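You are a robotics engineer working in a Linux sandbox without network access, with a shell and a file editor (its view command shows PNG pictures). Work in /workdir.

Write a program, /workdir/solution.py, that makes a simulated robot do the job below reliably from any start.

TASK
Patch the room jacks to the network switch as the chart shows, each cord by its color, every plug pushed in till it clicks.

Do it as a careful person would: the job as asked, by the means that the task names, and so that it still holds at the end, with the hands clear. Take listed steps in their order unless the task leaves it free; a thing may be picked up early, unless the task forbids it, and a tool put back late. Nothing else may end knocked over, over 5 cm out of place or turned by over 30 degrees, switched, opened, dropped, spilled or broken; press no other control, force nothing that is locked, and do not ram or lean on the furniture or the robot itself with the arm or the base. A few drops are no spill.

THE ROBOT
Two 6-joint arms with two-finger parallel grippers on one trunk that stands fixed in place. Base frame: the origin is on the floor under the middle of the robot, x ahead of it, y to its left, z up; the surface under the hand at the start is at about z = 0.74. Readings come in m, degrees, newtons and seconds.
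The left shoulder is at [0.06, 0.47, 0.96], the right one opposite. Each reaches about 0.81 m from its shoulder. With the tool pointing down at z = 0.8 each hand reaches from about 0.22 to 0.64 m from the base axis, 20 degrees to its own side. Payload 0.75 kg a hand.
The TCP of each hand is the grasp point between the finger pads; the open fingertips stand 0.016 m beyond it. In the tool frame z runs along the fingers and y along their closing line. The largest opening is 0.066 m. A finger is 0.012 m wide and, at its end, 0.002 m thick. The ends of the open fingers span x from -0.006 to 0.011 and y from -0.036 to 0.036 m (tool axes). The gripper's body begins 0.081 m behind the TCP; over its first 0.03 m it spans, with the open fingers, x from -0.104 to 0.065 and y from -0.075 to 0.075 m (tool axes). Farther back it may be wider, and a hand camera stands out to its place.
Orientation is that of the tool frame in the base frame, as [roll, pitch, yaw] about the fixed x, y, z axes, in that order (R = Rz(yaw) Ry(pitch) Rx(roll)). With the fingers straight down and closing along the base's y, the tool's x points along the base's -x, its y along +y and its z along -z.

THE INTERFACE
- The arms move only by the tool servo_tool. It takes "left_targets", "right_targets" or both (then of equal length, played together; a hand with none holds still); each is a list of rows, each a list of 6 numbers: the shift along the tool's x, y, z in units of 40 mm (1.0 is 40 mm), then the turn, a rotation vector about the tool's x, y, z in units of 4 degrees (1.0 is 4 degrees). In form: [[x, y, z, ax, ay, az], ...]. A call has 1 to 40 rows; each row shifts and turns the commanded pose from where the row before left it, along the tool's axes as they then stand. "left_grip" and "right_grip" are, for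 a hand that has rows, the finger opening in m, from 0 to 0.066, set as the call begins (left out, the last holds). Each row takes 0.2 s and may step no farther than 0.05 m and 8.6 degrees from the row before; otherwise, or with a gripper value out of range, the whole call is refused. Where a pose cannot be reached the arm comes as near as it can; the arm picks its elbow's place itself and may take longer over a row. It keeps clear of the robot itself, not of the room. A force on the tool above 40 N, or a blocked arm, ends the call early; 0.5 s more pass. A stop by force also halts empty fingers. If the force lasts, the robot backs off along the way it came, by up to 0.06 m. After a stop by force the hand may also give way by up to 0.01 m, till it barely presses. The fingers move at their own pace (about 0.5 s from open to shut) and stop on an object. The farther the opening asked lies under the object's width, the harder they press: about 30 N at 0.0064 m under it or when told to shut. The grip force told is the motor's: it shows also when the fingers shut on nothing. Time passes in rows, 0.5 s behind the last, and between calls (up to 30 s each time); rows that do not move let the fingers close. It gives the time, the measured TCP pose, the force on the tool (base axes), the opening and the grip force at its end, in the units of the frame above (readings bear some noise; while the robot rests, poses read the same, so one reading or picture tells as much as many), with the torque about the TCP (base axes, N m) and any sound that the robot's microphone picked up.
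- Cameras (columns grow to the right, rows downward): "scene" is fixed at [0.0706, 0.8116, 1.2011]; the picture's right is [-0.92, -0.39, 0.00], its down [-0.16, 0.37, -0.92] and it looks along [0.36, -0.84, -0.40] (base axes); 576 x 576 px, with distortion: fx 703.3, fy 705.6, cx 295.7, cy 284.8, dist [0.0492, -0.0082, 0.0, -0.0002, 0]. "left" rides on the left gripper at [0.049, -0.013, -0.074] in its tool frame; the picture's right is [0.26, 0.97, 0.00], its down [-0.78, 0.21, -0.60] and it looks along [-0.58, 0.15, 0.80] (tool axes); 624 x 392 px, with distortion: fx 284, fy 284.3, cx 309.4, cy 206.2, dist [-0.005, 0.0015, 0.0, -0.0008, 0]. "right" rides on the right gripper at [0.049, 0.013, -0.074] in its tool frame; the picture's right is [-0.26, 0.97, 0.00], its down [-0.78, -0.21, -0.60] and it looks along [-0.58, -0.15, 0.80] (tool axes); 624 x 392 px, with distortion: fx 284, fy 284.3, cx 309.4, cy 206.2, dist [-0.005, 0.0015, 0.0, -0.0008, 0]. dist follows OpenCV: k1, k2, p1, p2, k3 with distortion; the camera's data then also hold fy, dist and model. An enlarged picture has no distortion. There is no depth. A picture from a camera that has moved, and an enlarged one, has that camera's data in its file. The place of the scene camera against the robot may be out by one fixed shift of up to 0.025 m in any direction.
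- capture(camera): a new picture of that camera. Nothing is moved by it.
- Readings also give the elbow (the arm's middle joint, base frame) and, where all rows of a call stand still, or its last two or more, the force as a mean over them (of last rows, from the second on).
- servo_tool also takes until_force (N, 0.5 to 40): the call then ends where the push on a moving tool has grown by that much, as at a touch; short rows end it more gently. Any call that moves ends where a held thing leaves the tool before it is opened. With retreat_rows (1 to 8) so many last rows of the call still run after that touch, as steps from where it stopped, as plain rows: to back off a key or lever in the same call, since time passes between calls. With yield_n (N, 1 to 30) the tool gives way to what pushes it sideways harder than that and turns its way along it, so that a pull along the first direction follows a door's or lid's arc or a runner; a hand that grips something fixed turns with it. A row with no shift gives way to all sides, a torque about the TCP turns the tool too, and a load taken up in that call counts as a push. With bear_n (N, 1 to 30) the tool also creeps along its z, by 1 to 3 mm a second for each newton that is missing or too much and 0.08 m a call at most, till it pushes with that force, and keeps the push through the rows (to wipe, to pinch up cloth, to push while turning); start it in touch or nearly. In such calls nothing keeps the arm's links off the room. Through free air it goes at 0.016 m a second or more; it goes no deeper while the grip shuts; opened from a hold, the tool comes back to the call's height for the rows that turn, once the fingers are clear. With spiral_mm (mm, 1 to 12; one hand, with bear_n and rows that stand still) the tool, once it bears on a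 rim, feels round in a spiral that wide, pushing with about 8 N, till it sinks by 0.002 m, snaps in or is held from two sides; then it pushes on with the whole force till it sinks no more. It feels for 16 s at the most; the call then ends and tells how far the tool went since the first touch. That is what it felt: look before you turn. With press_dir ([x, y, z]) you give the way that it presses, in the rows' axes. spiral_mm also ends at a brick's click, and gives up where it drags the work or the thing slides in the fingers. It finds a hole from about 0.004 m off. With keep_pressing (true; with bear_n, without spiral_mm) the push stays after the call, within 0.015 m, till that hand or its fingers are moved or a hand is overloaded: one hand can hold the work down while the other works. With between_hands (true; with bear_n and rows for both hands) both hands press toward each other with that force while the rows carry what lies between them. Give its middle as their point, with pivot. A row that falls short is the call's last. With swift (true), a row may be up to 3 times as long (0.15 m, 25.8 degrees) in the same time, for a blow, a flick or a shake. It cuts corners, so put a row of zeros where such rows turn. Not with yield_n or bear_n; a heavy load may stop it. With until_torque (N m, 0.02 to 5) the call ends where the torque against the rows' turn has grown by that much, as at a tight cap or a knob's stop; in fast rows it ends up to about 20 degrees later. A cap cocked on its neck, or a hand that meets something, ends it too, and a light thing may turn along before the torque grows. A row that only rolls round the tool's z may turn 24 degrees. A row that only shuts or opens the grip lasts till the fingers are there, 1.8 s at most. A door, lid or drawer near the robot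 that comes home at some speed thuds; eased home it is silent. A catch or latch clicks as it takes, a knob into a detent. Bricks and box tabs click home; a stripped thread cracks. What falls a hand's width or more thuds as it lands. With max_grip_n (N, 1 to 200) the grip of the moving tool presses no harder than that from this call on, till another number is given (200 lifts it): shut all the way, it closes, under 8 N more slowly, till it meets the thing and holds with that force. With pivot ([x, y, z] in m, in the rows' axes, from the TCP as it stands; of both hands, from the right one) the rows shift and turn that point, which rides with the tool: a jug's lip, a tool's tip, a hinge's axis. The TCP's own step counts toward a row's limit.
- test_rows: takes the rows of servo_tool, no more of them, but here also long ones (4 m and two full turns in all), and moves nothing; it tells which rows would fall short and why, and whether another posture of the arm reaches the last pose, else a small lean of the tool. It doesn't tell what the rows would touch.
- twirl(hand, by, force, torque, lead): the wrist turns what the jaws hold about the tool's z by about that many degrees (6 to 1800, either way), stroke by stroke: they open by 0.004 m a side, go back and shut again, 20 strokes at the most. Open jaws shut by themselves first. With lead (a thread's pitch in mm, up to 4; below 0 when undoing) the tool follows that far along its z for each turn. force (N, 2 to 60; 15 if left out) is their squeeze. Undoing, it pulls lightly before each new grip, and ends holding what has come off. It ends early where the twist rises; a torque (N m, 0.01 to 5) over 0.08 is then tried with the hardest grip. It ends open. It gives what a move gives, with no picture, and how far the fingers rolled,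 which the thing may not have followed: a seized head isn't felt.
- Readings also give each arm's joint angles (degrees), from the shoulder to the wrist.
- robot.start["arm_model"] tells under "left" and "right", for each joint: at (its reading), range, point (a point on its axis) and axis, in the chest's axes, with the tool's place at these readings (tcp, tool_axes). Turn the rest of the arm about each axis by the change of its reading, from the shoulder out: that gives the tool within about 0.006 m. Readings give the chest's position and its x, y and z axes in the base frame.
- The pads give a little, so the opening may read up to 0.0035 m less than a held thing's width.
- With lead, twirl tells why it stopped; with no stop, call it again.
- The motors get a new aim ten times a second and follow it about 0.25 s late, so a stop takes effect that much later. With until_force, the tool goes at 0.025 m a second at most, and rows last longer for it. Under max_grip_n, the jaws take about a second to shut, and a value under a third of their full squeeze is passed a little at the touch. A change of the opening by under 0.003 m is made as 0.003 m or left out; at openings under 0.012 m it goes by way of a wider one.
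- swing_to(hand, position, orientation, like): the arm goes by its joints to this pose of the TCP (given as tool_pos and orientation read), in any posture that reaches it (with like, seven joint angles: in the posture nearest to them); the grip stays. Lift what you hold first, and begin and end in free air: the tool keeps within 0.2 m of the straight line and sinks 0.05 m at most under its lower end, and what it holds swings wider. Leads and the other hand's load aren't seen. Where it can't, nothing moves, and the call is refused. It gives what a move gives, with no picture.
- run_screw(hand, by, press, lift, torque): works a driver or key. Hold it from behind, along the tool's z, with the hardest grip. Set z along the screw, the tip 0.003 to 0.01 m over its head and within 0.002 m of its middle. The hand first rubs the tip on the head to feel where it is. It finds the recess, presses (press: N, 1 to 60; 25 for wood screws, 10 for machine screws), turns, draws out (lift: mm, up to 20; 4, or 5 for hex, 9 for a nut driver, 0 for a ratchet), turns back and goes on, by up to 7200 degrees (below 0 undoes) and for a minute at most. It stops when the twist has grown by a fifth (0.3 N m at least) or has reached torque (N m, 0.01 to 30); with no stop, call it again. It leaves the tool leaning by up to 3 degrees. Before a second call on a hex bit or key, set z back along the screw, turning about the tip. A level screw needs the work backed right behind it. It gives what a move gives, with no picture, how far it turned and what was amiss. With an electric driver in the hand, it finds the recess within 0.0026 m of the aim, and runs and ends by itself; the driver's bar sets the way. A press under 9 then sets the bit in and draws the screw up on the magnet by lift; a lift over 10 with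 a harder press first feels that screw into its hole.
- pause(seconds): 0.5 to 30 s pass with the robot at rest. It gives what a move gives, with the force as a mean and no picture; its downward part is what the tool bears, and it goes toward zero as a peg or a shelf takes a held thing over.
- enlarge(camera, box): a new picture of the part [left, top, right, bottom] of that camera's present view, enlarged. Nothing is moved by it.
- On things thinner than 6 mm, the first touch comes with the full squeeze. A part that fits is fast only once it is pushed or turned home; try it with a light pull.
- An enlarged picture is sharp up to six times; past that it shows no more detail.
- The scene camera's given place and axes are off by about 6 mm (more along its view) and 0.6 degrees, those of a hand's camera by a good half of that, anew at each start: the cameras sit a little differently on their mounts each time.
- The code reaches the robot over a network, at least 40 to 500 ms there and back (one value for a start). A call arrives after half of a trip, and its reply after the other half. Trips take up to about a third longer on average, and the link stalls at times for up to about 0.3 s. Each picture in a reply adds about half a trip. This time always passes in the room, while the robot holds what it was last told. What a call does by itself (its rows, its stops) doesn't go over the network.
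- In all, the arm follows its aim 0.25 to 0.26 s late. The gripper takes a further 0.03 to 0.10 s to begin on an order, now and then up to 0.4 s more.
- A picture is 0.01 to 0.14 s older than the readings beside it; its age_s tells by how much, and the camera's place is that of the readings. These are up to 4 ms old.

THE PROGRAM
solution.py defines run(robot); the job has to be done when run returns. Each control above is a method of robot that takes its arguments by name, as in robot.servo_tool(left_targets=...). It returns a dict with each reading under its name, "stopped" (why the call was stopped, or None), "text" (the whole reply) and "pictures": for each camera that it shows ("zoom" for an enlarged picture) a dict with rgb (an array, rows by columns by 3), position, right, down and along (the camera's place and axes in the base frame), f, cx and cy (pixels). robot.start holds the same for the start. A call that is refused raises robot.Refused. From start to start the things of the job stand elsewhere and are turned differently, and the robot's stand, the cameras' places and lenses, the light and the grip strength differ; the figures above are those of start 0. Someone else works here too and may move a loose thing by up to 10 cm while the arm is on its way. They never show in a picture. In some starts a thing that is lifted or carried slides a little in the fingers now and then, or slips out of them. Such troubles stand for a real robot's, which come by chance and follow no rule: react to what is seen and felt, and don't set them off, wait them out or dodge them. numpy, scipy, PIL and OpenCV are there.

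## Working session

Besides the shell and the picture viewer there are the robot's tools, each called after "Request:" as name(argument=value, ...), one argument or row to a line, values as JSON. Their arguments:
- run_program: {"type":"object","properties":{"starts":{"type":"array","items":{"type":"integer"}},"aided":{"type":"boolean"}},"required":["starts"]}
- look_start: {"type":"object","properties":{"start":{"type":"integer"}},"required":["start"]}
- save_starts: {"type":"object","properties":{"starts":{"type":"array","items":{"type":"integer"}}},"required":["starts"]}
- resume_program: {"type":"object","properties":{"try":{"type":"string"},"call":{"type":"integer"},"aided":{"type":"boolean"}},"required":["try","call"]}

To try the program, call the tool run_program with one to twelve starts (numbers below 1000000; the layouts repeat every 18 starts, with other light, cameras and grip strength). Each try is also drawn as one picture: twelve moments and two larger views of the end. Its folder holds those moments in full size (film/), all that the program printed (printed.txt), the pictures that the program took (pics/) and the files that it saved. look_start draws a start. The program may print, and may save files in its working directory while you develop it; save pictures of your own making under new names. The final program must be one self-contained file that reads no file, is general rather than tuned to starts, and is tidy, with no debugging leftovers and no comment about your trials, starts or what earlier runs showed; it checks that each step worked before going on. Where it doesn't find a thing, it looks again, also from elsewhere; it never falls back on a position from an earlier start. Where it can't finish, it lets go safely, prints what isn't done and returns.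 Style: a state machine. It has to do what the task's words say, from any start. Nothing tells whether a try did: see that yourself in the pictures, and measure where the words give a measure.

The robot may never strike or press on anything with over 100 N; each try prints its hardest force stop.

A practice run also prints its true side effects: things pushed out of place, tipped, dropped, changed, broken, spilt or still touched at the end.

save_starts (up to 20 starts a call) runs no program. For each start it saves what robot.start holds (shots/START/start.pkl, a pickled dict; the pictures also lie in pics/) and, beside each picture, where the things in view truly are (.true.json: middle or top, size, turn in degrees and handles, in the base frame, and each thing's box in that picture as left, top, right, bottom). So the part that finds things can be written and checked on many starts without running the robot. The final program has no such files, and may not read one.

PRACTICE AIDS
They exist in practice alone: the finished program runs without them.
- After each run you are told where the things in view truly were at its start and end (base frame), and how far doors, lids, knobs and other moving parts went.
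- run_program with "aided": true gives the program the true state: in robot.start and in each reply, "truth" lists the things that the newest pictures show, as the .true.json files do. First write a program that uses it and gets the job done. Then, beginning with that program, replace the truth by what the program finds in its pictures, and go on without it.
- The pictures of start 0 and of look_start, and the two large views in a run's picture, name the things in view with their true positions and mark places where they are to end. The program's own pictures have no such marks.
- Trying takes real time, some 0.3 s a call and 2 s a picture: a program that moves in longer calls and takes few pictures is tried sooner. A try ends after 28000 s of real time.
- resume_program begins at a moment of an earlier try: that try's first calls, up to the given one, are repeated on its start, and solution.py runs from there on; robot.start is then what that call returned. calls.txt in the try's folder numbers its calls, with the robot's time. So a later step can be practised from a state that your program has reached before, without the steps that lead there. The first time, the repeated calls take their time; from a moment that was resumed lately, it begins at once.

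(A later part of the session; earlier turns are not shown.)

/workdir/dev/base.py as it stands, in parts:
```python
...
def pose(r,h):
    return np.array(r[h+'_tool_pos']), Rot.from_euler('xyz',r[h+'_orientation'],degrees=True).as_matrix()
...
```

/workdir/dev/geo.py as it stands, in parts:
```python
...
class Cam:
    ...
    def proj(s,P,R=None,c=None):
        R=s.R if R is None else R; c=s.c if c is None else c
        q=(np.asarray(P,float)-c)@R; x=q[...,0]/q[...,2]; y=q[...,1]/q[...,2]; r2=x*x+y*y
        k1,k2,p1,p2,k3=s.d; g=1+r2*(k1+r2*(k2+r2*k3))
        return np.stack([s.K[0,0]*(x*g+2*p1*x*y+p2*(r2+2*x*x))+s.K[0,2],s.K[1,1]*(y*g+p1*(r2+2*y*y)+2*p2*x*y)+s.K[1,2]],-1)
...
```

View /workdir/tmp/m.png

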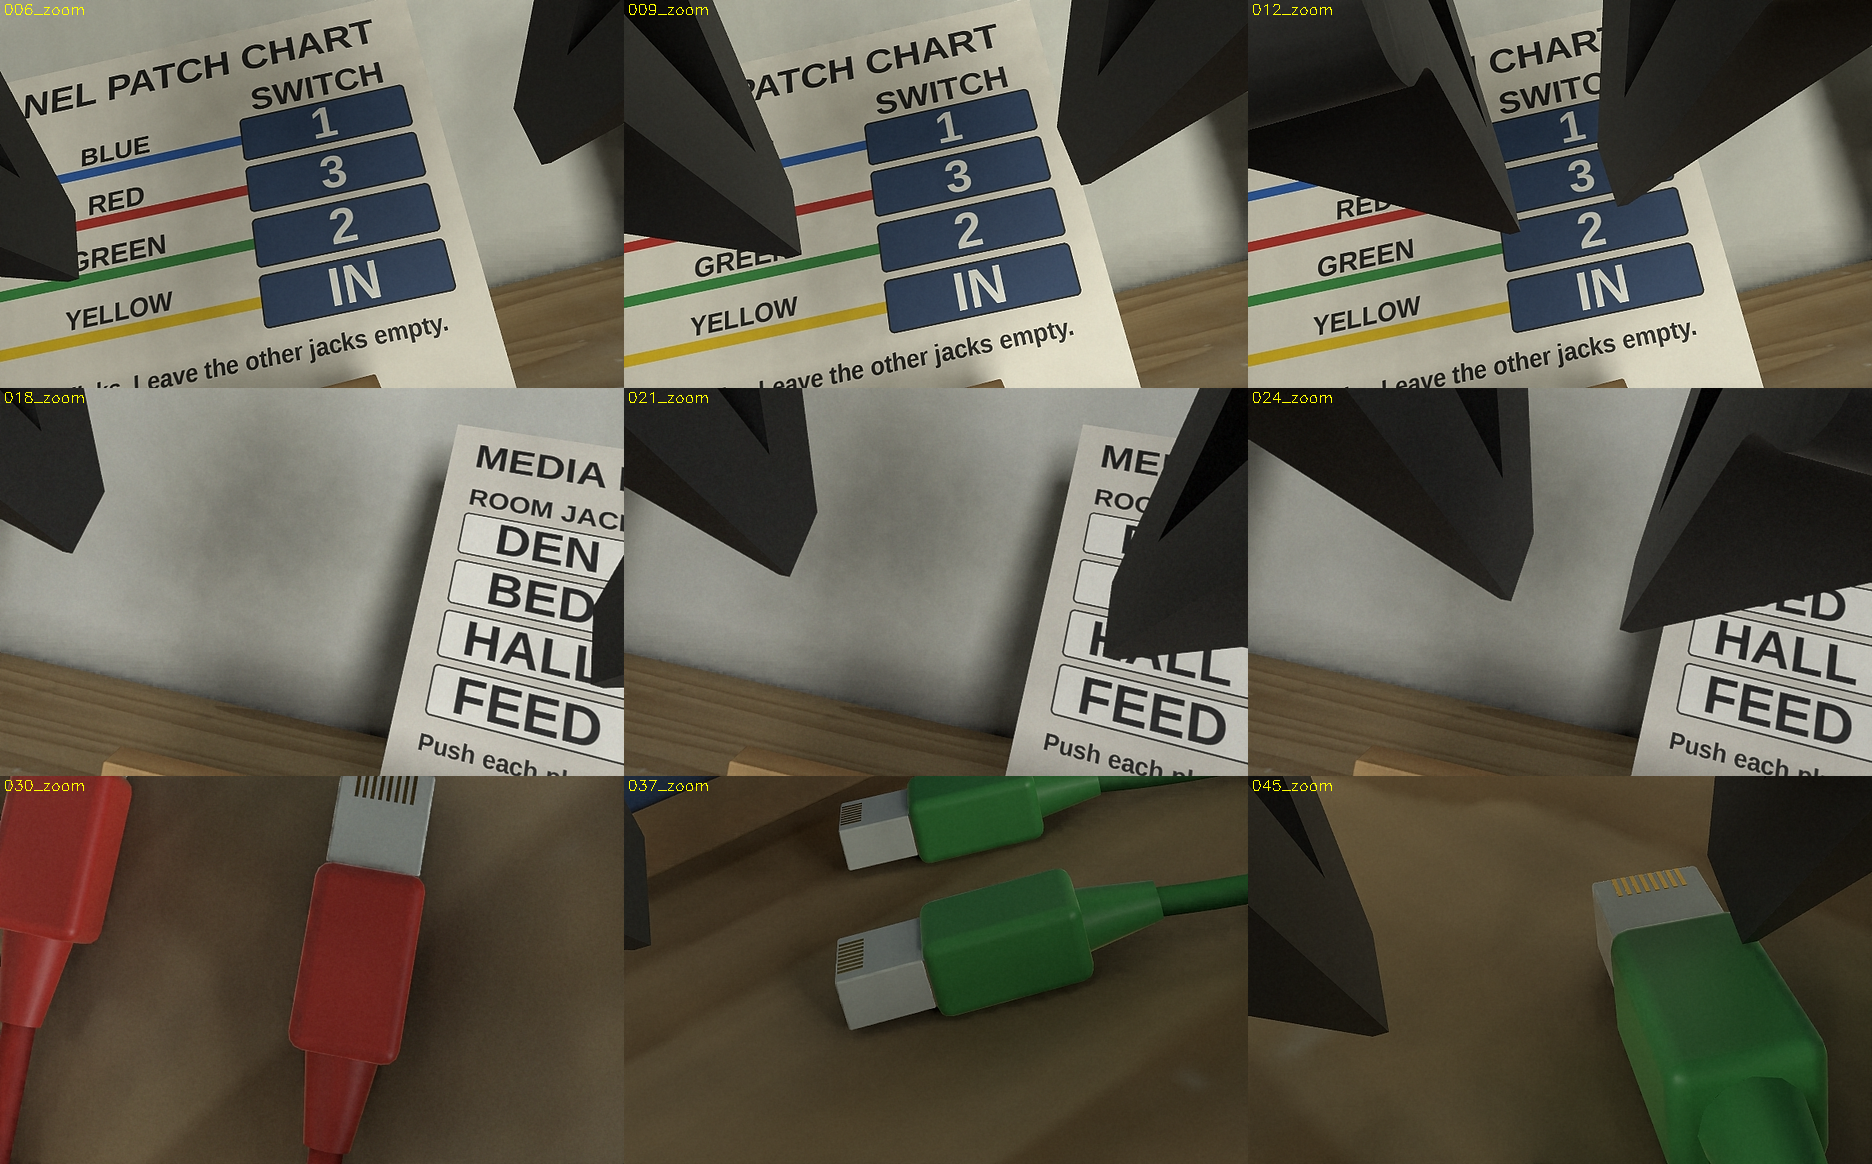

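```bash
cd /workdir; cat > tmp/t3.py <<'EOF'
import sys; sys.path.insert(0,'dev')
from geo import *; import pickle
from base import pose
from scipy.optimize import least_squares
L=[l for l in pickle.load(open('runs/005_start0/log.pkl','rb')) if l['kind']=='zoom']
def un(p): return np.array([623-p[0],387-p[1]],float)
obs={'right':{('L','A'):[(75,210),(169,190),None],('L','B'):[(78,279),(177,255),(271,231)],('R','A'):[(514,108),(434,126),(350,146)],('R','B'):[(542,164),(458,184),(371,206)]},
'left':{('L','A'):[(104,103),(193,124),(285,146)],('L','B'):[(73,165),(166,188),(263,212)],('R','A'):[(593,223),(488,195),None],('R','B'):[(593,299),(481,270),(373,242)]}}
for h,o in obs.items():
    Z=[l for l in L if l['h']==h][:3]
    for (side,k),uv in o.items():
        sg=1 if side=='L' else -1
        def res(x):
            out=[]
            for l,p in zip(Z,uv):
                if p is None: continue
                t,R=pose(l['r'],h); w=l['r'][h+'_grip_width']
                out+=list(Cam(l['pic']).proj(t+R@(x+[0,sg*w/2,0]))-un(p))
            return out
        s=least_squares(res,np.array([0,0,0.01])); print(h,side,k,(s.x*1000).round(1),np.round(s.fun,1))
for i,n in ((6,'a'),(7,'b'),(8,'c')):
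    im=L[i]['pic']['rgb'][::-1,::-1,::-1].astype(float)
    box={'a':(250,0,470,388),'b':(190,60,560,270),'c':(320,70,624,388)}[n]
    im=(255*(im[box[1]:box[3],box[0]:box[2]]/255)**0.7).astype(np.uint8)
    cv2.imwrite(f'tmp/{n}.png',cv2.resize(im,None,fx=2,fy=2,interpolation=cv2.INTER_CUBIC))
EOF
python3 tmp/t3.py; python3 -c "
import sys; sys.path.insert(0,'tmp')
import cv2,numpy as np
a,b,c=[cv2.imread(f'tmp/{n}.png') for n in 'abc']
M=np.zeros((776,1788,3),np.uint8); M[:776,:440]=a; M[:420,440:1180]=b; M[:636,1180:1788]=c; cv2.imwrite('tmp/m.png',M)"
```

```text
right L A [-1.9 -1.2 19.9] [-0.2 -0.7  0.2  0.7]
right L B [ 7.7 -0.8 20.5] [-0.   0.5  0.4  0.4 -0.4 -1. ]
right R A [-1.5 -0.6 18.7] [-0.1  0.6  0.4 -0.3 -0.3 -0.2]
right R B [ 8.1 -0.8 19.3] [ 0.1  0.6 -0.  -0.2 -0.1 -0.3]
left L A [ 2.  -4.2  8.7] [ 0.4 -0.8 -0.5  0.4  0.1  0.4]
left L B [11.7 -4.1  9.3] [ 0.4 -0.4 -0.8  0.6  0.4 -0.2]
left R A [ 2.8 -3.9  8.4] [-0.2  1.   0.2 -1. ]
left R B [12.6 -4.2  8.2] [-0.3  0.3  0.3  1.   0.1 -1.4]
```

View /workdir/tmp/m.png

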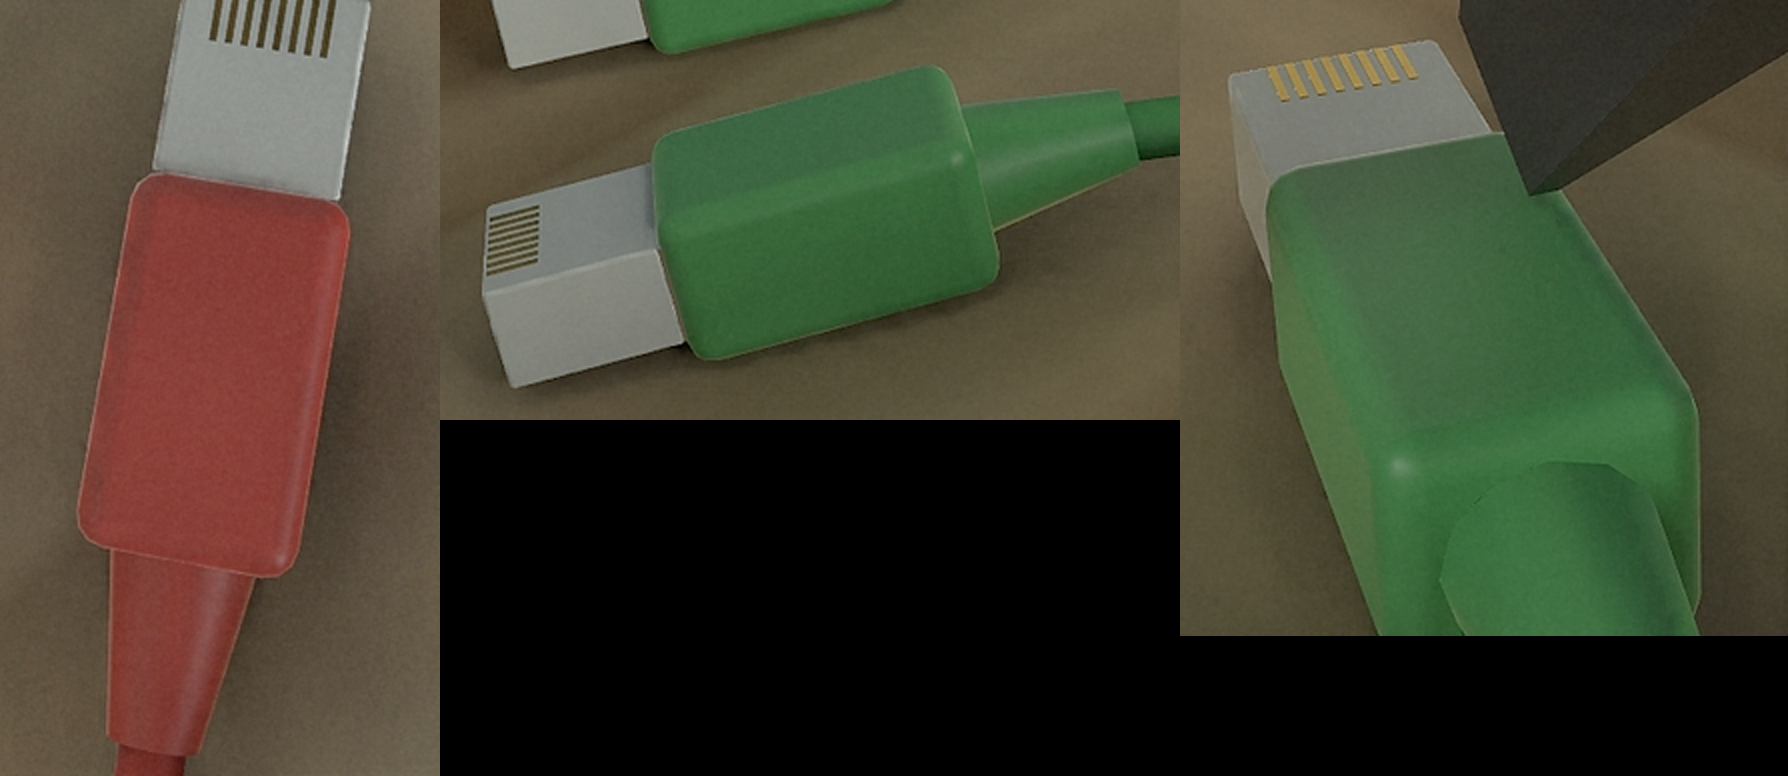

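```bash
cd /workdir; cat > dev/plugfit0.py <<'EOF'
import sys; sys.path.insert(0,'dev')
from geo import *; import pickle, itertools
from scipy.optimize import least_squares
from reach import Rz
np.set_printoptions(precision=4,suppress=True,linewidth=160)
def hit(eye,P,lo,hi):
    d=P-eye; t0=(lo-eye)/d; t1=(hi-eye)/d
    a=np.minimum(t0,t1).max(1); b=np.maximum(t0,t1).min(1); return (a<b)&(a<0.995)
def box_sil(eye,lo,hi,r,n=10,creases=False):
    lo=np.array(lo)+r; hi=np.array(hi)-r; out=[]
    for k in range(3):
        i,j=(k+1)%3,(k+2)%3
        for si,sj in itertools.product((-1,1),repeat=2):
            p=np.zeros(3); p[i]=(lo,hi)[si>0][i]; p[j]=(lo,hi)[sj>0][j]
            fi=si*(eye[i]-p[i])>r; fj=sj*(eye[j]-p[j])>r
            if fi==fj and not (fi and creases): continue
            v=eye-p; nn=np.zeros(3); nn[i],nn[j]=v[j],-v[i]; nn/=np.linalg.norm(nn)
            if nn[i]*si+nn[j]*sj<0: nn=-nn
            if fi and fj: nn=np.zeros(3); nn[i]=si*.707; nn[j]=sj*.707
            for t in np.linspace(0.08,0.92,n):
                q=p.copy(); q[k]=lo[k]+t*(hi[k]-lo[k]); out.append(np.r_[q+r*nn,np.eye(3)[k]])
    return np.array(out)
def model(eye,d):
    Ln,wn,z0,z1,Lb,wb,hb,r=d
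    a=box_sil(eye,[0,-wn/2,z0],[Ln,wn/2,z1],0.0002,creases=True); b=box_sil(eye,[-Lb,-wb/2,-hb/2],[0,wb/2,hb/2],r)
    va=~hit(eye,a[:,:3],np.array([-Lb,-wb/2,-hb/2]),np.array([.0005,wb/2,hb/2]))
    vb=~hit(eye,b[:,:3],np.array([0,-wn/2,z0]),np.array([Ln,wn/2,z1]))&~hit(eye,b[:,:3],np.array([-Lb-.013,-.0048,-.0048]),np.array([-Lb,.0048,.0048]))
    return np.vstack([a,b]),np.r_[va,vb]
if __name__=='__main__':
    L=[l for l in pickle.load(open('runs/005_start0/log.pkl','rb')) if l['kind']=='zoom']
    d0=np.array([.013,.012,-.0055,.0055,.023,.014,.013,.0015])
    Ln,wn,z0,z1,Lb,wb,hb,r=d0
    def un(p,box,ox): return np.array([623-((p[0]-ox)/2+box[0]),387-(p[1]/2+box[1])])
    pts={6:([(0,wn/2,z1),(0,-wn/2,z1),(-Lb,.007,.006),(-Lb,-.007,.006),(.008,.004,z1),(.008,-.004,z1)],[(153,168),(342,200),(74,540),(295,580),(210,40),(328,57)],(250,0),0),
    7:([(Ln,-wn/2,z1),(Ln,wn/2,z1),(Ln,wn/2,z0),(0,wn/2,z0),(0,wn/2,z1),(-Lb,.007,-.006),(-Lb,-.007,.006)],[(488,205),(483,293),(514,388),(683,344),(660,249),(1002,285),(942,62)],(190,60),440),
    8:([(Ln,-wn/2,z1),(Ln,wn/2,z1),(Ln,wn/2,z0),(0,.007,.006),(-Lb,.007,.006),(-Lb,-.007,.006),(-Lb,-.007,-.006)],[(1436,40),(1228,74),(1239,213),(1265,178),(1385,455),(1698,395),(1700,615)],(320,70),1180)}
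    V=[]
    for i,(P,uv,box,ox) in pts.items():
        c=Cam(L[i]['pic']); ok,rv,tv=cv2.solvePnP(np.array(P,float),np.array([un(p,box,ox) for p in uv]),c.K,None,flags=cv2.SOLVEPNP_SQPNP)
        V.append([c,np.r_[rv.ravel(),tv.ravel()],[cv2.GaussianBlur(np.sqrt(c.rgb[...,k].astype(np.float32)),(0,0),0.8) for k in range(3)]])
    def pr(c,x,P): return c.proj(P@Rot.from_rotvec(x[:3]).as_matrix().T+x[3:],np.eye(3),np.zeros(3))
    d=d0.copy()
    for reach in (8,6,4,3,3,2,2):
        M=[]
        for c,x,ch in V:
            eye=-Rot.from_rotvec(x[:3]).as_matrix().T@x[3:]; S,vis=model(eye,d)
            uv=pr(c,x,S[:,:3]); t=pr(c,x,S[:,:3]+1e-4*S[:,3:])-uv; t/=np.linalg.norm(t,axis=1)[:,None]; n=t[:,::-1]*[1,-1]
            s=np.arange(-reach,reach+.01,.25); P=uv[:,None]+s[:,None]*n[:,None]
            g=sum(np.diff(map_coordinates(k,[P[...,1],P[...,0]],order=3,mode='nearest'),axis=1)**2 for k in ch)
            vis&=(uv>3).all(1)&(uv<[620,384]).all(1)&(g.max(1)>0.002)
            M.append((eye,vis,uv+n*(s[g.argmax(1)]+.125)[:,None],n))
        def res(z):
            dd=np.r_[z[:5],.014,.013,z[5]]
            return np.concatenate([((pr(V[k][0],z[6+6*k:12+6*k],model(e,dd)[0][:,:3])-q)*n).sum(1)[vis] for k,(e,vis,q,n) in enumerate(M)])
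        s=least_squares(res,np.r_[d[:5],d[7],np.concatenate([v[1] for v in V])],loss='cauchy',f_scale=0.7,x_scale='jac'); z=s.x
        d=np.r_[z[:5],.014,.013,z[5]]
        for k in range(3): V[k][1]=z[6+6*k:12+6*k]
        print(d*1000,np.median(abs(s.fun)))
    ims=[]
    for (c,x,ch),(e,vis,q,n) in zip(V,M):
        im=cv2.resize(c.rgb[...,::-1],None,fx=2,fy=2)
        for p in pr(c,x,model(e,d)[0][vis,:3]): cv2.circle(im,tuple((p*2+.5).round().astype(int)),1,(0,255,255),-1)
        for p in pr(c,x,np.array([[-.036,0,.003],[-.036,0,-.003],[-.036,.003,0],[-.036,-.003,0],[-.023,.0048,0],[-.023,-.0048,0],[-.023,0,.0048]])): cv2.circle(im,tuple((p*2+.5).round().astype(int)),2,(255,0,255),-1)
        ims.append(im[::-1,::-1])
        Rw=c.R@Rot.from_rotvec(x[:3]).as_matrix(); print(c.c+c.R@x[3:],Rot.from_matrix(Rw).as_euler('xyz',degrees=True))
    M=np.zeros((776,1788,3),np.uint8); M[:776,:440]=ims[0][:,500:940]; M[:420,440:1180]=ims[1][120:540,380:1120]; M[:636,1180:1788]=ims[2][140:,640:]; cv2.imwrite('tmp/m.png',M)
EOF
python3 dev/plugfit0.py
```

```text
Traceback (most recent call last):
  File "/workdir/dev/plugfit0.py", line 55, in <module>
    s=least_squares(res,np.r_[d[:5],d[7],np.concatenate([v[1] for v in V])],loss='cauchy',f_scale=0.7,x_scale='jac'); z=s.x
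  File "/workdir/dev/plugfit0.py", line 54, in res
    return np.concatenate([((pr(V[k][0],z[6+6*k:12+6*k],model(e,dd)[0][:,:3])-q)*n).sum(1)[vis] for k,(e,vis,q,n) in enumerate(M)])
                             ~~~~~~~~~~~~~~~~~~~~~~~~~~~~~~~~~~~~~~~~~~~~~~~~^~
ValueError: operands could not be broadcast together with shapes (170,2) (150,2) 
```

View /workdir/tmp/m.png

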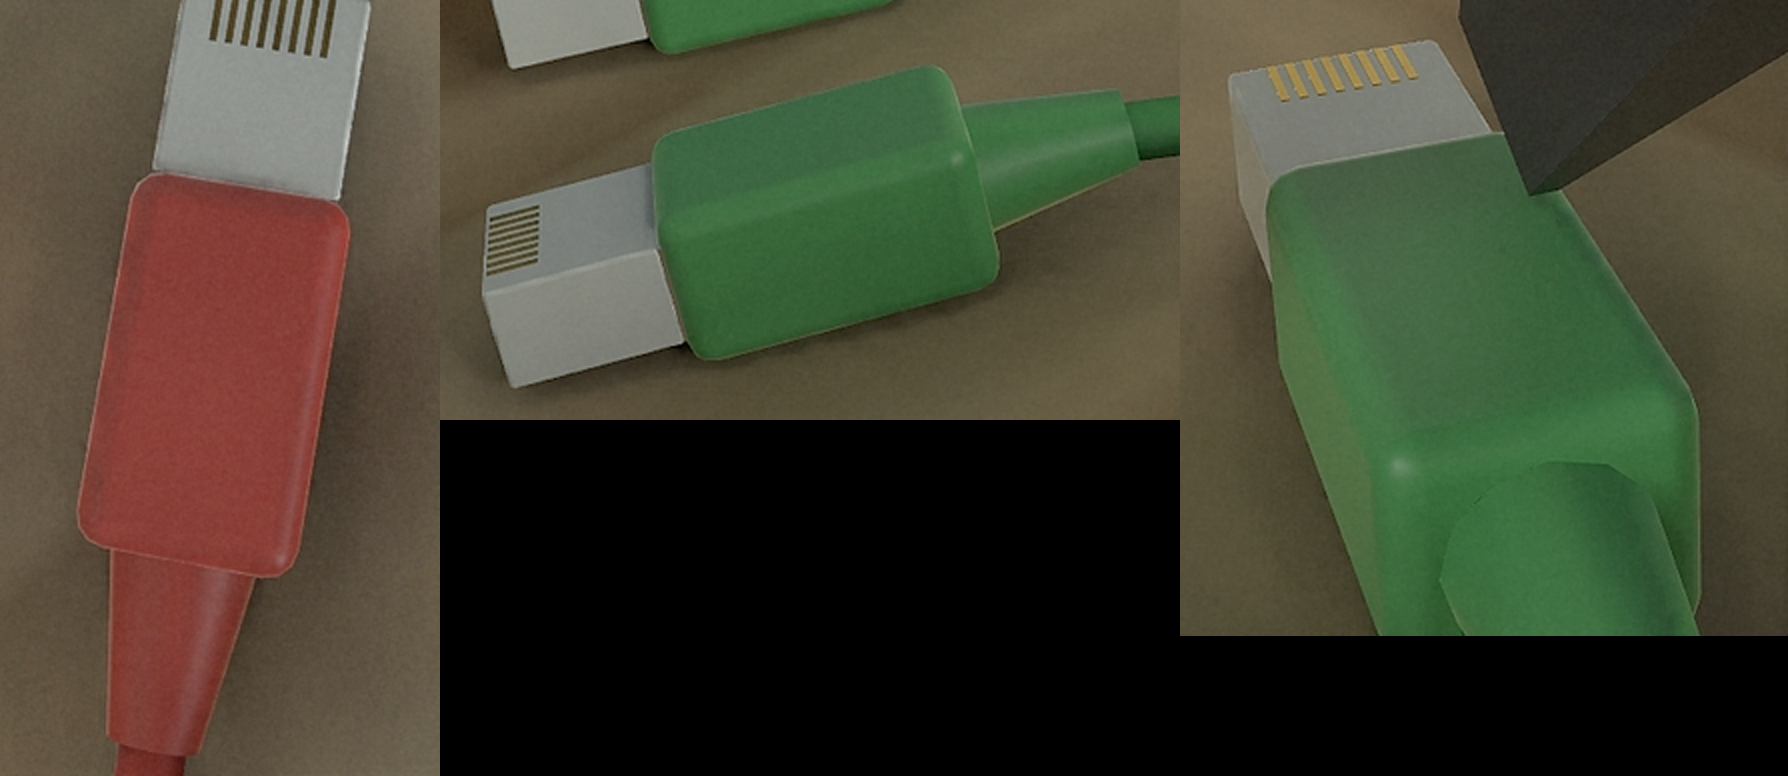

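```bash
cd /workdir; python3 - <<'EOF'
s=open('dev/plugfit0.py').read()
s=s.replace("            if fi==fj and not (fi and creases): continue\n","            on=not(fi==fj and not (fi and creases))\n")
s=s.replace("np.r_[q+r*nn,np.eye(3)[k]]","np.r_[q+r*nn,np.eye(3)[k],on]").replace("return np.vstack([a,b]),np.r_[va,vb]","S=np.vstack([a,b]); return S[:,:6],np.r_[va,vb]&(S[:,6]>0)")
open('dev/plugfit0.py','w').write(s)
EOF
python3 dev/plugfit0.py && python3 -c "
import cv2; cv2.imwrite('tmp/m.png',cv2.resize(cv2.imread('tmp/m.png'),None,fx=.7,fy=.7,interpolation=cv2.INTER_AREA))"
```

```text
[12.0984 11.6164 -4.2431  4.3158 22.5456 14.     13.      2.8144] 0.3439958887806758
[12.6106 11.8169 -4.3004  4.5012 23.4463 14.     13.      2.0611] 0.22304012244437624
[12.5848 11.8034 -4.2995  4.4617 23.3394 14.     13.      2.1737] 0.24506548524988156
[12.6817 11.8105 -4.3496  4.4496 23.3424 14.     13.      2.1308] 0.21212810831934933
[12.6011 11.7819 -4.339   4.4102 23.2507 14.     13.      2.2158] 0.21271804133476518
[12.8722 11.8512 -4.4065  4.4487 23.3775 14.     13.      1.9798] 0.2147313447085737
[12.699  11.823  -4.3601  4.4308 23.3014 14.     13.      2.112 ] 0.21333569469193533
[0.3643 0.1869 0.7594] [-12.4882 -13.0201 -49.3267]
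[0.3965 0.0365 0.7424] [ 8.0832  3.5064 57.1309]
[0.4003 0.042  0.7404] [ 1.8568  1.0618 58.642 ]
```

View /workdir/tmp/m.png

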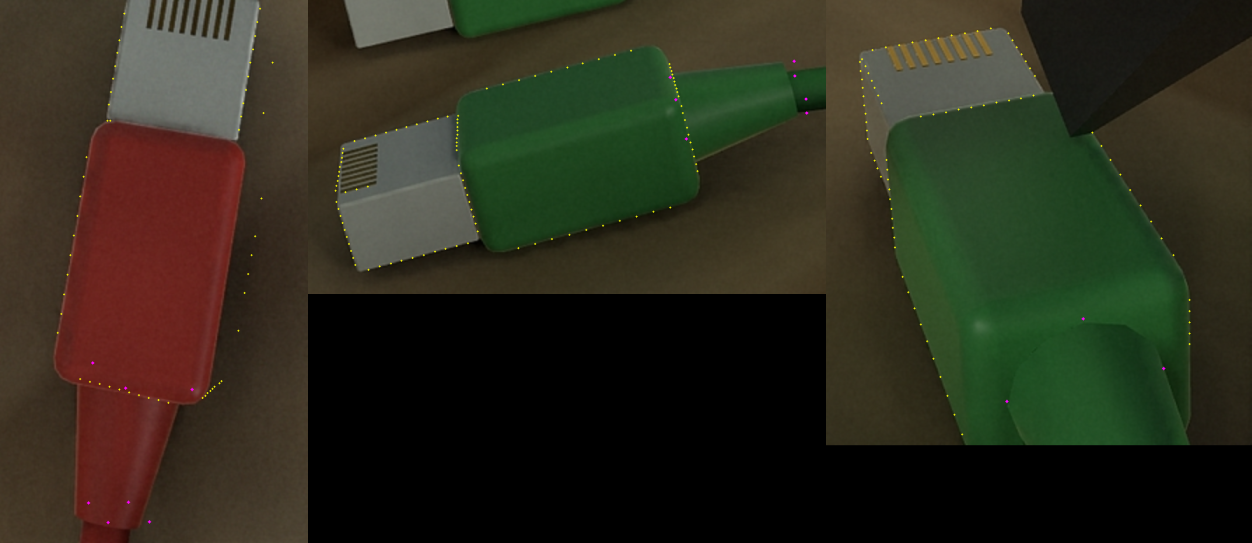

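```bash
cd /workdir; cat > tmp/t4.py <<'EOF'
import json,cv2,numpy as np
P=np.full((700,1100,3),255,np.uint8); tiles=[]
for i in range(18):
    for c in ('left','right'):
        im=cv2.imread(f'shots/{i}/pics/000_{c}.png'); T=json.load(open(f'shots/{i}/pics/000_{c}.true.json'))['things']
        g=cv2.GaussianBlur(im,(0,0),0.7).astype(float)+3
        for t in T:
            if 'plug' in t['name'] and 'box' in t:
                l,tp,r,b=t['box']; 
                if r-l<12 or b-tp<12: continue
                px=g[max(tp,0):b,max(l,0):r].reshape(-1,3); px=px[px.max(1)>35][::3]
                x=np.log(px[:,2]/px[:,1]); y=np.log(px[:,1]/px[:,0])
                for a,bb,p in zip(x,y,px): cv2.circle(P,(int(450+a*350),int(480-bb*280)),1,tuple((p/p.max()*220).tolist()),-1)
for a in np.arange(-1.25,2,.25): cv2.putText(P,f'{a}',(int(450+a*350)-10,695),0,.4,(0,0,0)); cv2.line(P,(int(450+a*350),0),(int(450+a*350),680),(200,200,200))
for a in np.arange(-.75,1.8,.25): cv2.putText(P,f'{a}',(0,int(480-a*280)),0,.4,(0,0,0)); cv2.line(P,(30,int(480-a*280)),(1100,int(480-a*280)),(200,200,200))
cv2.imwrite('tmp/m.png',P)
for i in range(18):
    o=[]
    for c in ('left','right'):
        g=cv2.imread(f'shots/{i}/pics/000_{c}.png').reshape(-1,3).astype(float)+3
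        x=np.log(g[:,2]/g[:,1]); y=np.log(g[:,1]/g[:,0]); v=g.max(1)
        w=(y>0.25)&(y<0.8)&(x>0.05)&(x<0.5)&(v>40); wh=(abs(y)<0.25)&(abs(x)<0.15)&(v>110); dk=(abs(y)<0.25)&(abs(x)<0.15)&(v<70)
        o.append(f'wood {np.median(x[w]):.2f} {np.median(y[w]):.2f} v{np.median(v[w]):.0f} white {np.median(x[wh]):.2f} {np.median(y[wh]):.2f} v{np.percentile(v[wh],90):.0f} dark {np.median(v[dk]):.0f}')
    print(i,' | '.join(o))
EOF
python3 tmp/t4.py
```

```text
0 wood 0.17 0.34 v81 white 0.01 0.06 v209 dark 38 | wood 0.17 0.38 v93 white 0.01 0.10 v247 dark 38
1 wood 0.16 0.35 v67 white 0.00 0.07 v166 dark 30 | wood 0.13 0.31 v84 white -0.02 0.03 v225 dark 35
2 wood 0.16 0.33 v95 white 0.01 0.07 v226 dark 42 | wood 0.22 0.39 v81 white 0.05 0.10 v223 dark 34
3 wood 0.23 0.43 v76 white 0.06 0.14 v200 dark 33 | wood 0.18 0.41 v75 white 0.04 0.13 v206 dark 32
4 wood 0.14 0.33 v55 white -0.02 0.03 v171 dark 26 | wood 0.15 0.32 v62 white 0.00 0.04 v199 dark 26
5 wood 0.21 0.42 v66 white 0.05 0.13 v209 dark 31 | wood 0.15 0.35 v85 white 0.00 0.08 v256 dark 32
6 wood 0.19 0.35 v88 white 0.03 0.08 v226 dark 41 | wood 0.25 0.41 v57 white 0.08 0.10 v166 dark 32
7 wood 0.18 0.38 v69 white 0.02 0.09 v209 dark 33 | wood 0.19 0.39 v53 white 0.03 0.09 v166 dark 29
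8 wood 0.21 0.37 v87 white 0.05 0.09 v211 dark 37 | wood 0.18 0.34 v82 white 0.03 0.07 v202 dark 36
9 wood 0.21 0.36 v73 white 0.04 0.08 v163 dark 28 | wood 0.17 0.35 v87 white 0.01 0.07 v232 dark 39
10 wood 0.20 0.41 v68 white 0.05 0.12 v201 dark 31 | wood 0.30 0.45 v85 white 0.13 0.15 v232 dark 58
11 wood 0.18 0.37 v72 white 0.02 0.09 v196 dark 30 | wood 0.15 0.35 v100 white 0.02 0.10 v247 dark 38
12 wood 0.20 0.41 v79 white 0.03 0.11 v216 dark 35 | wood 0.18 0.35 v115 white 0.00 0.02 v258 dark 52
13 wood 0.28 0.43 v80 white 0.13 0.15 v198 dark 41 | wood 0.21 0.37 v74 white 0.05 0.10 v204 dark 31
14 wood 0.15 0.33 v65 white 0.00 0.05 v172 dark 32 | wood 0.15 0.30 v67 white -0.01 0.02 v181 dark 28
15 wood 0.18 0.42 v64 white 0.03 0.13 v188 dark 32 | wood 0.21 0.46 v55 white 0.05 0.15 v164 dark 28
16 wood 0.22 0.37 v69 white 0.06 0.09 v173 dark 29 | wood 0.19 0.37 v65 white 0.04 0.09 v172 dark 26
17 wood 0.20 0.35 v78 white 0.04 0.08 v177 dark 31 | wood 0.18 0.33 v88 white 0.04 0.07 v212 dark 41
```

View /workdir/tmp/m.png

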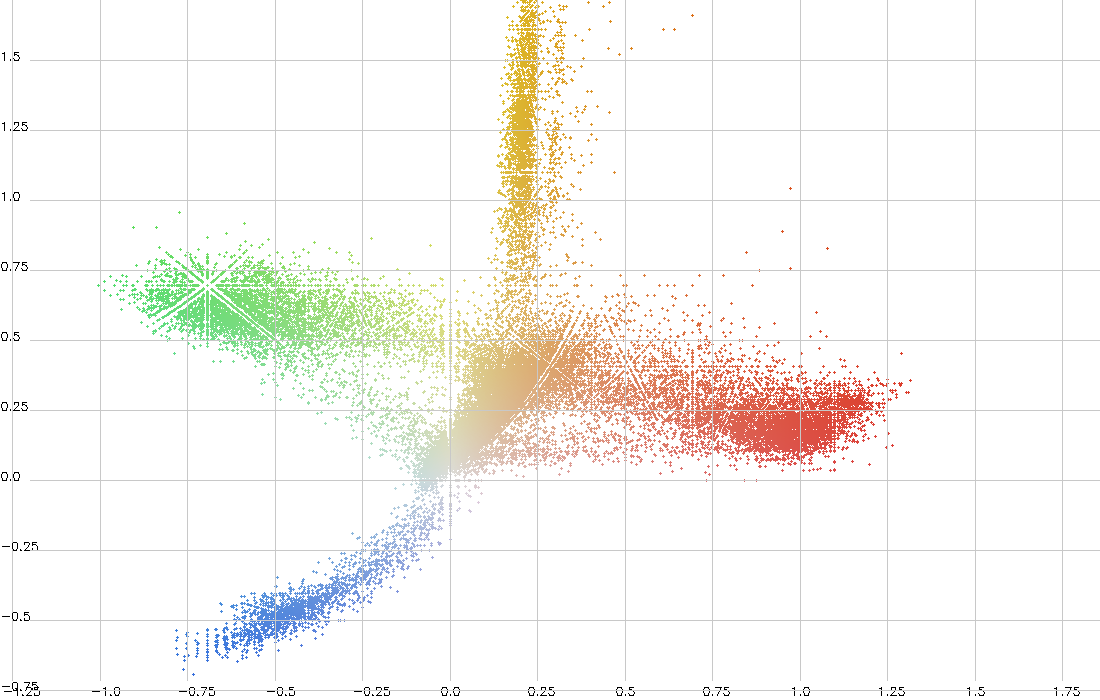

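```bash
cd /workdir; cat > tmp/t5.py <<'EOF'
import sys; sys.path.insert(0,'dev')
from geo import *; import pickle
from base import pose
L=[l for l in pickle.load(open('runs/005_start0/log.pkl','rb')) if l['kind']=='pic']
off={'right':np.array([-1.7,-.85,3.6])/1000,'left':np.array([2.4,-4.1,-7.3])/1000}
ims=[]
for l in L[:6]:
    h=l['h']; c=Cam(l['pic']); t,R=pose(l['r'],h); w=l['r'][h+'_grip_width']
    im=(255*(c.rgb[...,::-1]/255.)**0.55).astype(np.uint8).copy()
    for sg in (1,-1):
        for z in range(16,-50,-10):
            for xx,col in ((-10,(0,0,255)),(0,(0,255,255)),(10,(0,255,0))):
                p=c.proj(t+R@(np.array([xx/1000,sg*w/2,z/1000])+off[h])); cv2.circle(im,tuple(p.round().astype(int)),2,col,-1)
    ims.append(im[::-1,::-1])
cv2.imwrite('tmp/m.png',np.vstack([np.hstack(ims[:3]),np.hstack(ims[3:])]))
EOF
python3 tmp/t5.py
```

```text
(no output)
```

View /workdir/tmp/m.png

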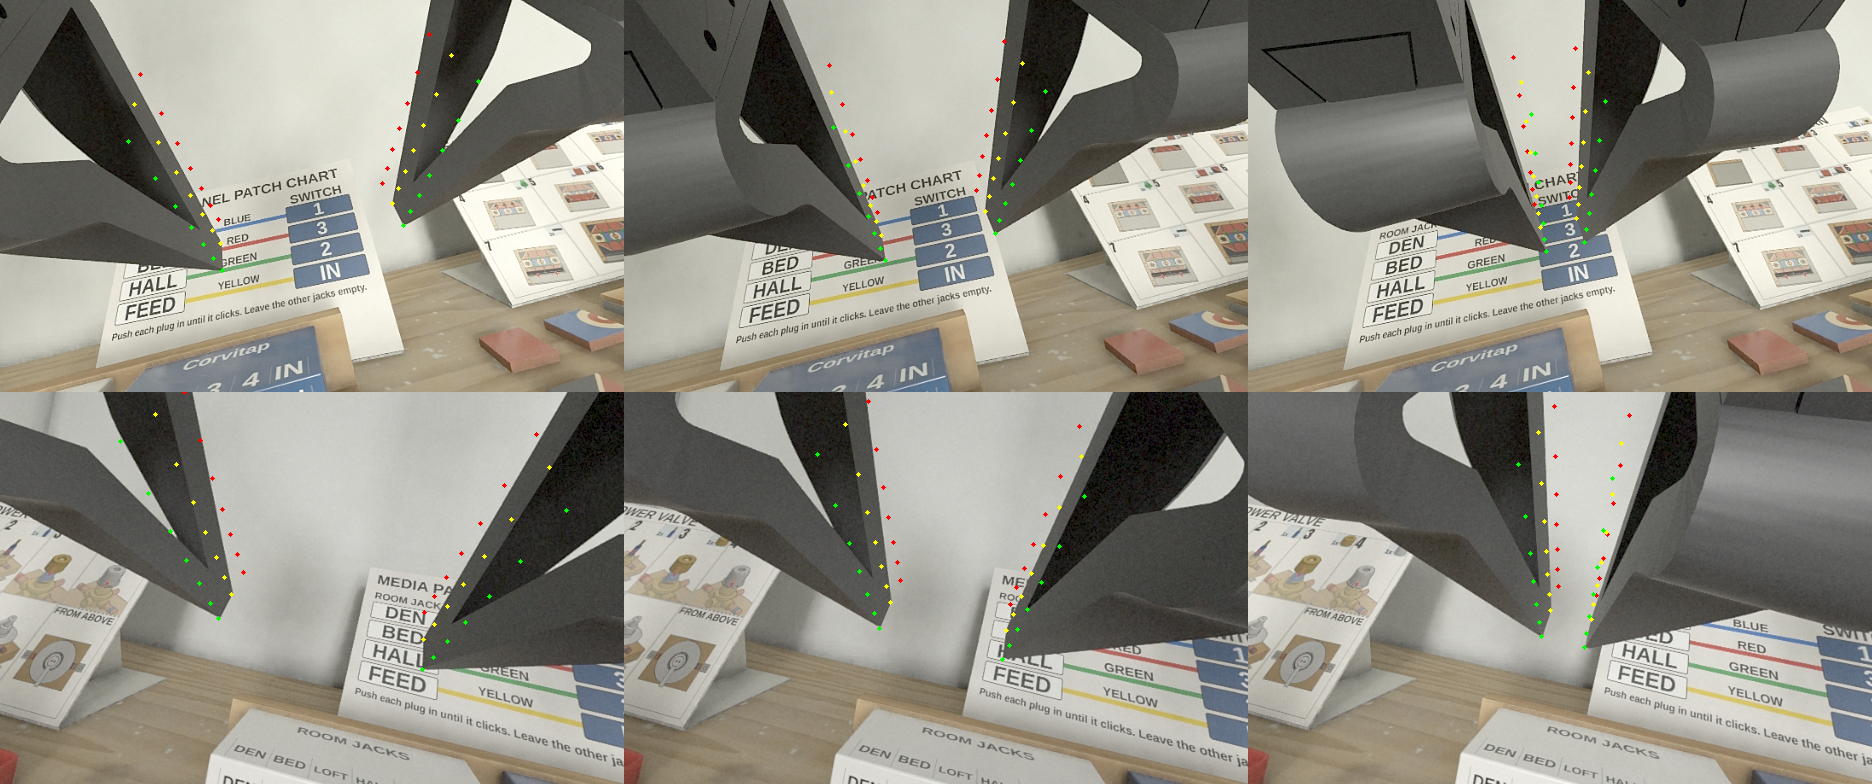

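```bash
cd /workdir; cat > tmp/t6.py <<'EOF'
import sys; sys.path.insert(0,'dev')
from geo import *; import pickle
from base import pose
from scipy.optimize import least_squares
np.set_printoptions(precision=2,suppress=True,linewidth=160)
L=[l for l in pickle.load(open('runs/005_start0/log.pkl','rb')) if l['kind']!='move'][:12]
def edges(z,sg,w):
    A=np.array([0,z[0],16]);B=np.array([z[1],z[0],z[2]]);F=np.array([z[3],z[4],-30]);B2=B+[0,z[5],0];K=np.array([z[6],z[7],-8])
    out=[]
    for a,b in ((A,B),(A,F),(B2,K)):
        t=np.linspace(.1,.9,10)[:,None]; P=(a+t*(b-a))/1000; P[:,1]=sg*(P[:,1]+w/2); d=(b-a)*[1,sg,1]; out.append((P,d/np.linalg.norm(d)))
    return out
def pr(l,z,P):
    h=l['h']; o=z[8:14] if h=='right' else z[14:20]; t,R=pose(l['r'],h)
    return l['c'].proj(t+(P@Rot.from_rotvec(np.radians(o[3:])).as_matrix().T+o[:3]/1000)@R.T)
for l in L: l['c']=Cam(l['pic']); l['g']=cv2.GaussianBlur(np.sqrt(l['pic']['rgb'].astype(np.float32).max(2)),(0,0),.7)
z=np.array([0,9.8,16,-6,1.5,1.2,17,12,-1.7,-.85,3.6,0,0,0,2.4,-4.1,-7.3,0,0,0.])
for reach in (4,3,2,1,.5,.5):
    M=[]
    for l in L:
        w=l['r'][l['h']+'_grip_width']
        if w<0.03: continue
        for sg in (1,-1):
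            for k,(P,d) in enumerate(edges(z,sg,w)):
                uv=pr(l,z,P); t=pr(l,z,P+1e-4*d)-uv; t/=np.linalg.norm(t,axis=1)[:,None]; n=t[:,::-1]*[1,-1]
                ins=pr(l,z,np.array([[.006,sg*(w/2+.004),0]]))-uv; n*=np.sign(-(n*ins).sum(1))[:,None]
                r=max(2,reach*l['c'].K[0,0]/90); s=np.arange(-r,r,.25); Q=uv[:,None]+s[:,None]*n[:,None]
                g=np.diff(map_coordinates(l['g'],[Q[...,1],Q[...,0]],order=3,mode='nearest'),axis=1)
                ok=(g.max(1)>.25)&(Q>1).all((1,2))&(Q<[622,386]).all((1,2))
                M.append((l,sg,w,k,ok,uv+n*(s[g.argmax(1)]+.125)[:,None],n))
    res=lambda z:np.concatenate([((pr(l,z,edges(z,sg,w)[k][0])-q)*n).sum(1)[ok] for l,sg,w,k,ok,q,n in M]+[z[11:14],z[17:20]])
    s=least_squares(res,z,loss='cauchy',f_scale=.5); z=s.x; print(z,np.median(abs(s.fun)),np.mean(abs(s.fun)>1))
EOF
python3 tmp/t6.py
```

```text
[ -0.09   9.65  16.   -14.     3.77   3.87  14.18  15.67  -2.16  -0.85   3.92   0.46   0.08   0.35   2.08  -4.01  -7.21   0.25  -0.07   0.38] 0.24999399649120924 0.12060301507537688
[ -0.11   9.55  15.95 -15.85   4.37   3.31  14.68  12.53  -2.14  -0.8    3.86   0.58  -0.21   0.41   2.02  -4.01  -7.26   0.27   0.23   0.34] 0.22240555699987208 0.10997442455242967
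[ -0.11   9.67  15.96 -16.08   4.41   2.86  14.44  13.42  -2.16  -0.79   3.89   0.61  -0.09   0.45   2.09  -3.99  -7.24   0.32   0.1    0.41] 0.1980880937419577 0.12311557788944724
[ -0.1    9.64  15.96 -15.98   4.4    3.01  14.58  12.97  -2.16  -0.8    3.91   0.59  -0.2    0.41   2.    -4.01  -7.23   0.24   0.2    0.29] 0.2354591718542482 0.06582278481012659
[ -0.1    9.64  15.92 -16.01   4.41   3.04  14.43  13.45  -2.18  -0.79   3.92   0.6   -0.14   0.45   2.02  -4.    -7.21   0.26   0.14   0.31] 0.18666204764320396 0.06297229219143577
[ -0.1    9.57  15.94 -16.08   4.44   3.24  14.5   13.14  -2.17  -0.8    3.93   0.6   -0.19   0.45   2.02  -4.    -7.22   0.26   0.19   0.3 ] 0.18298437206870471 0.05778894472361809
```

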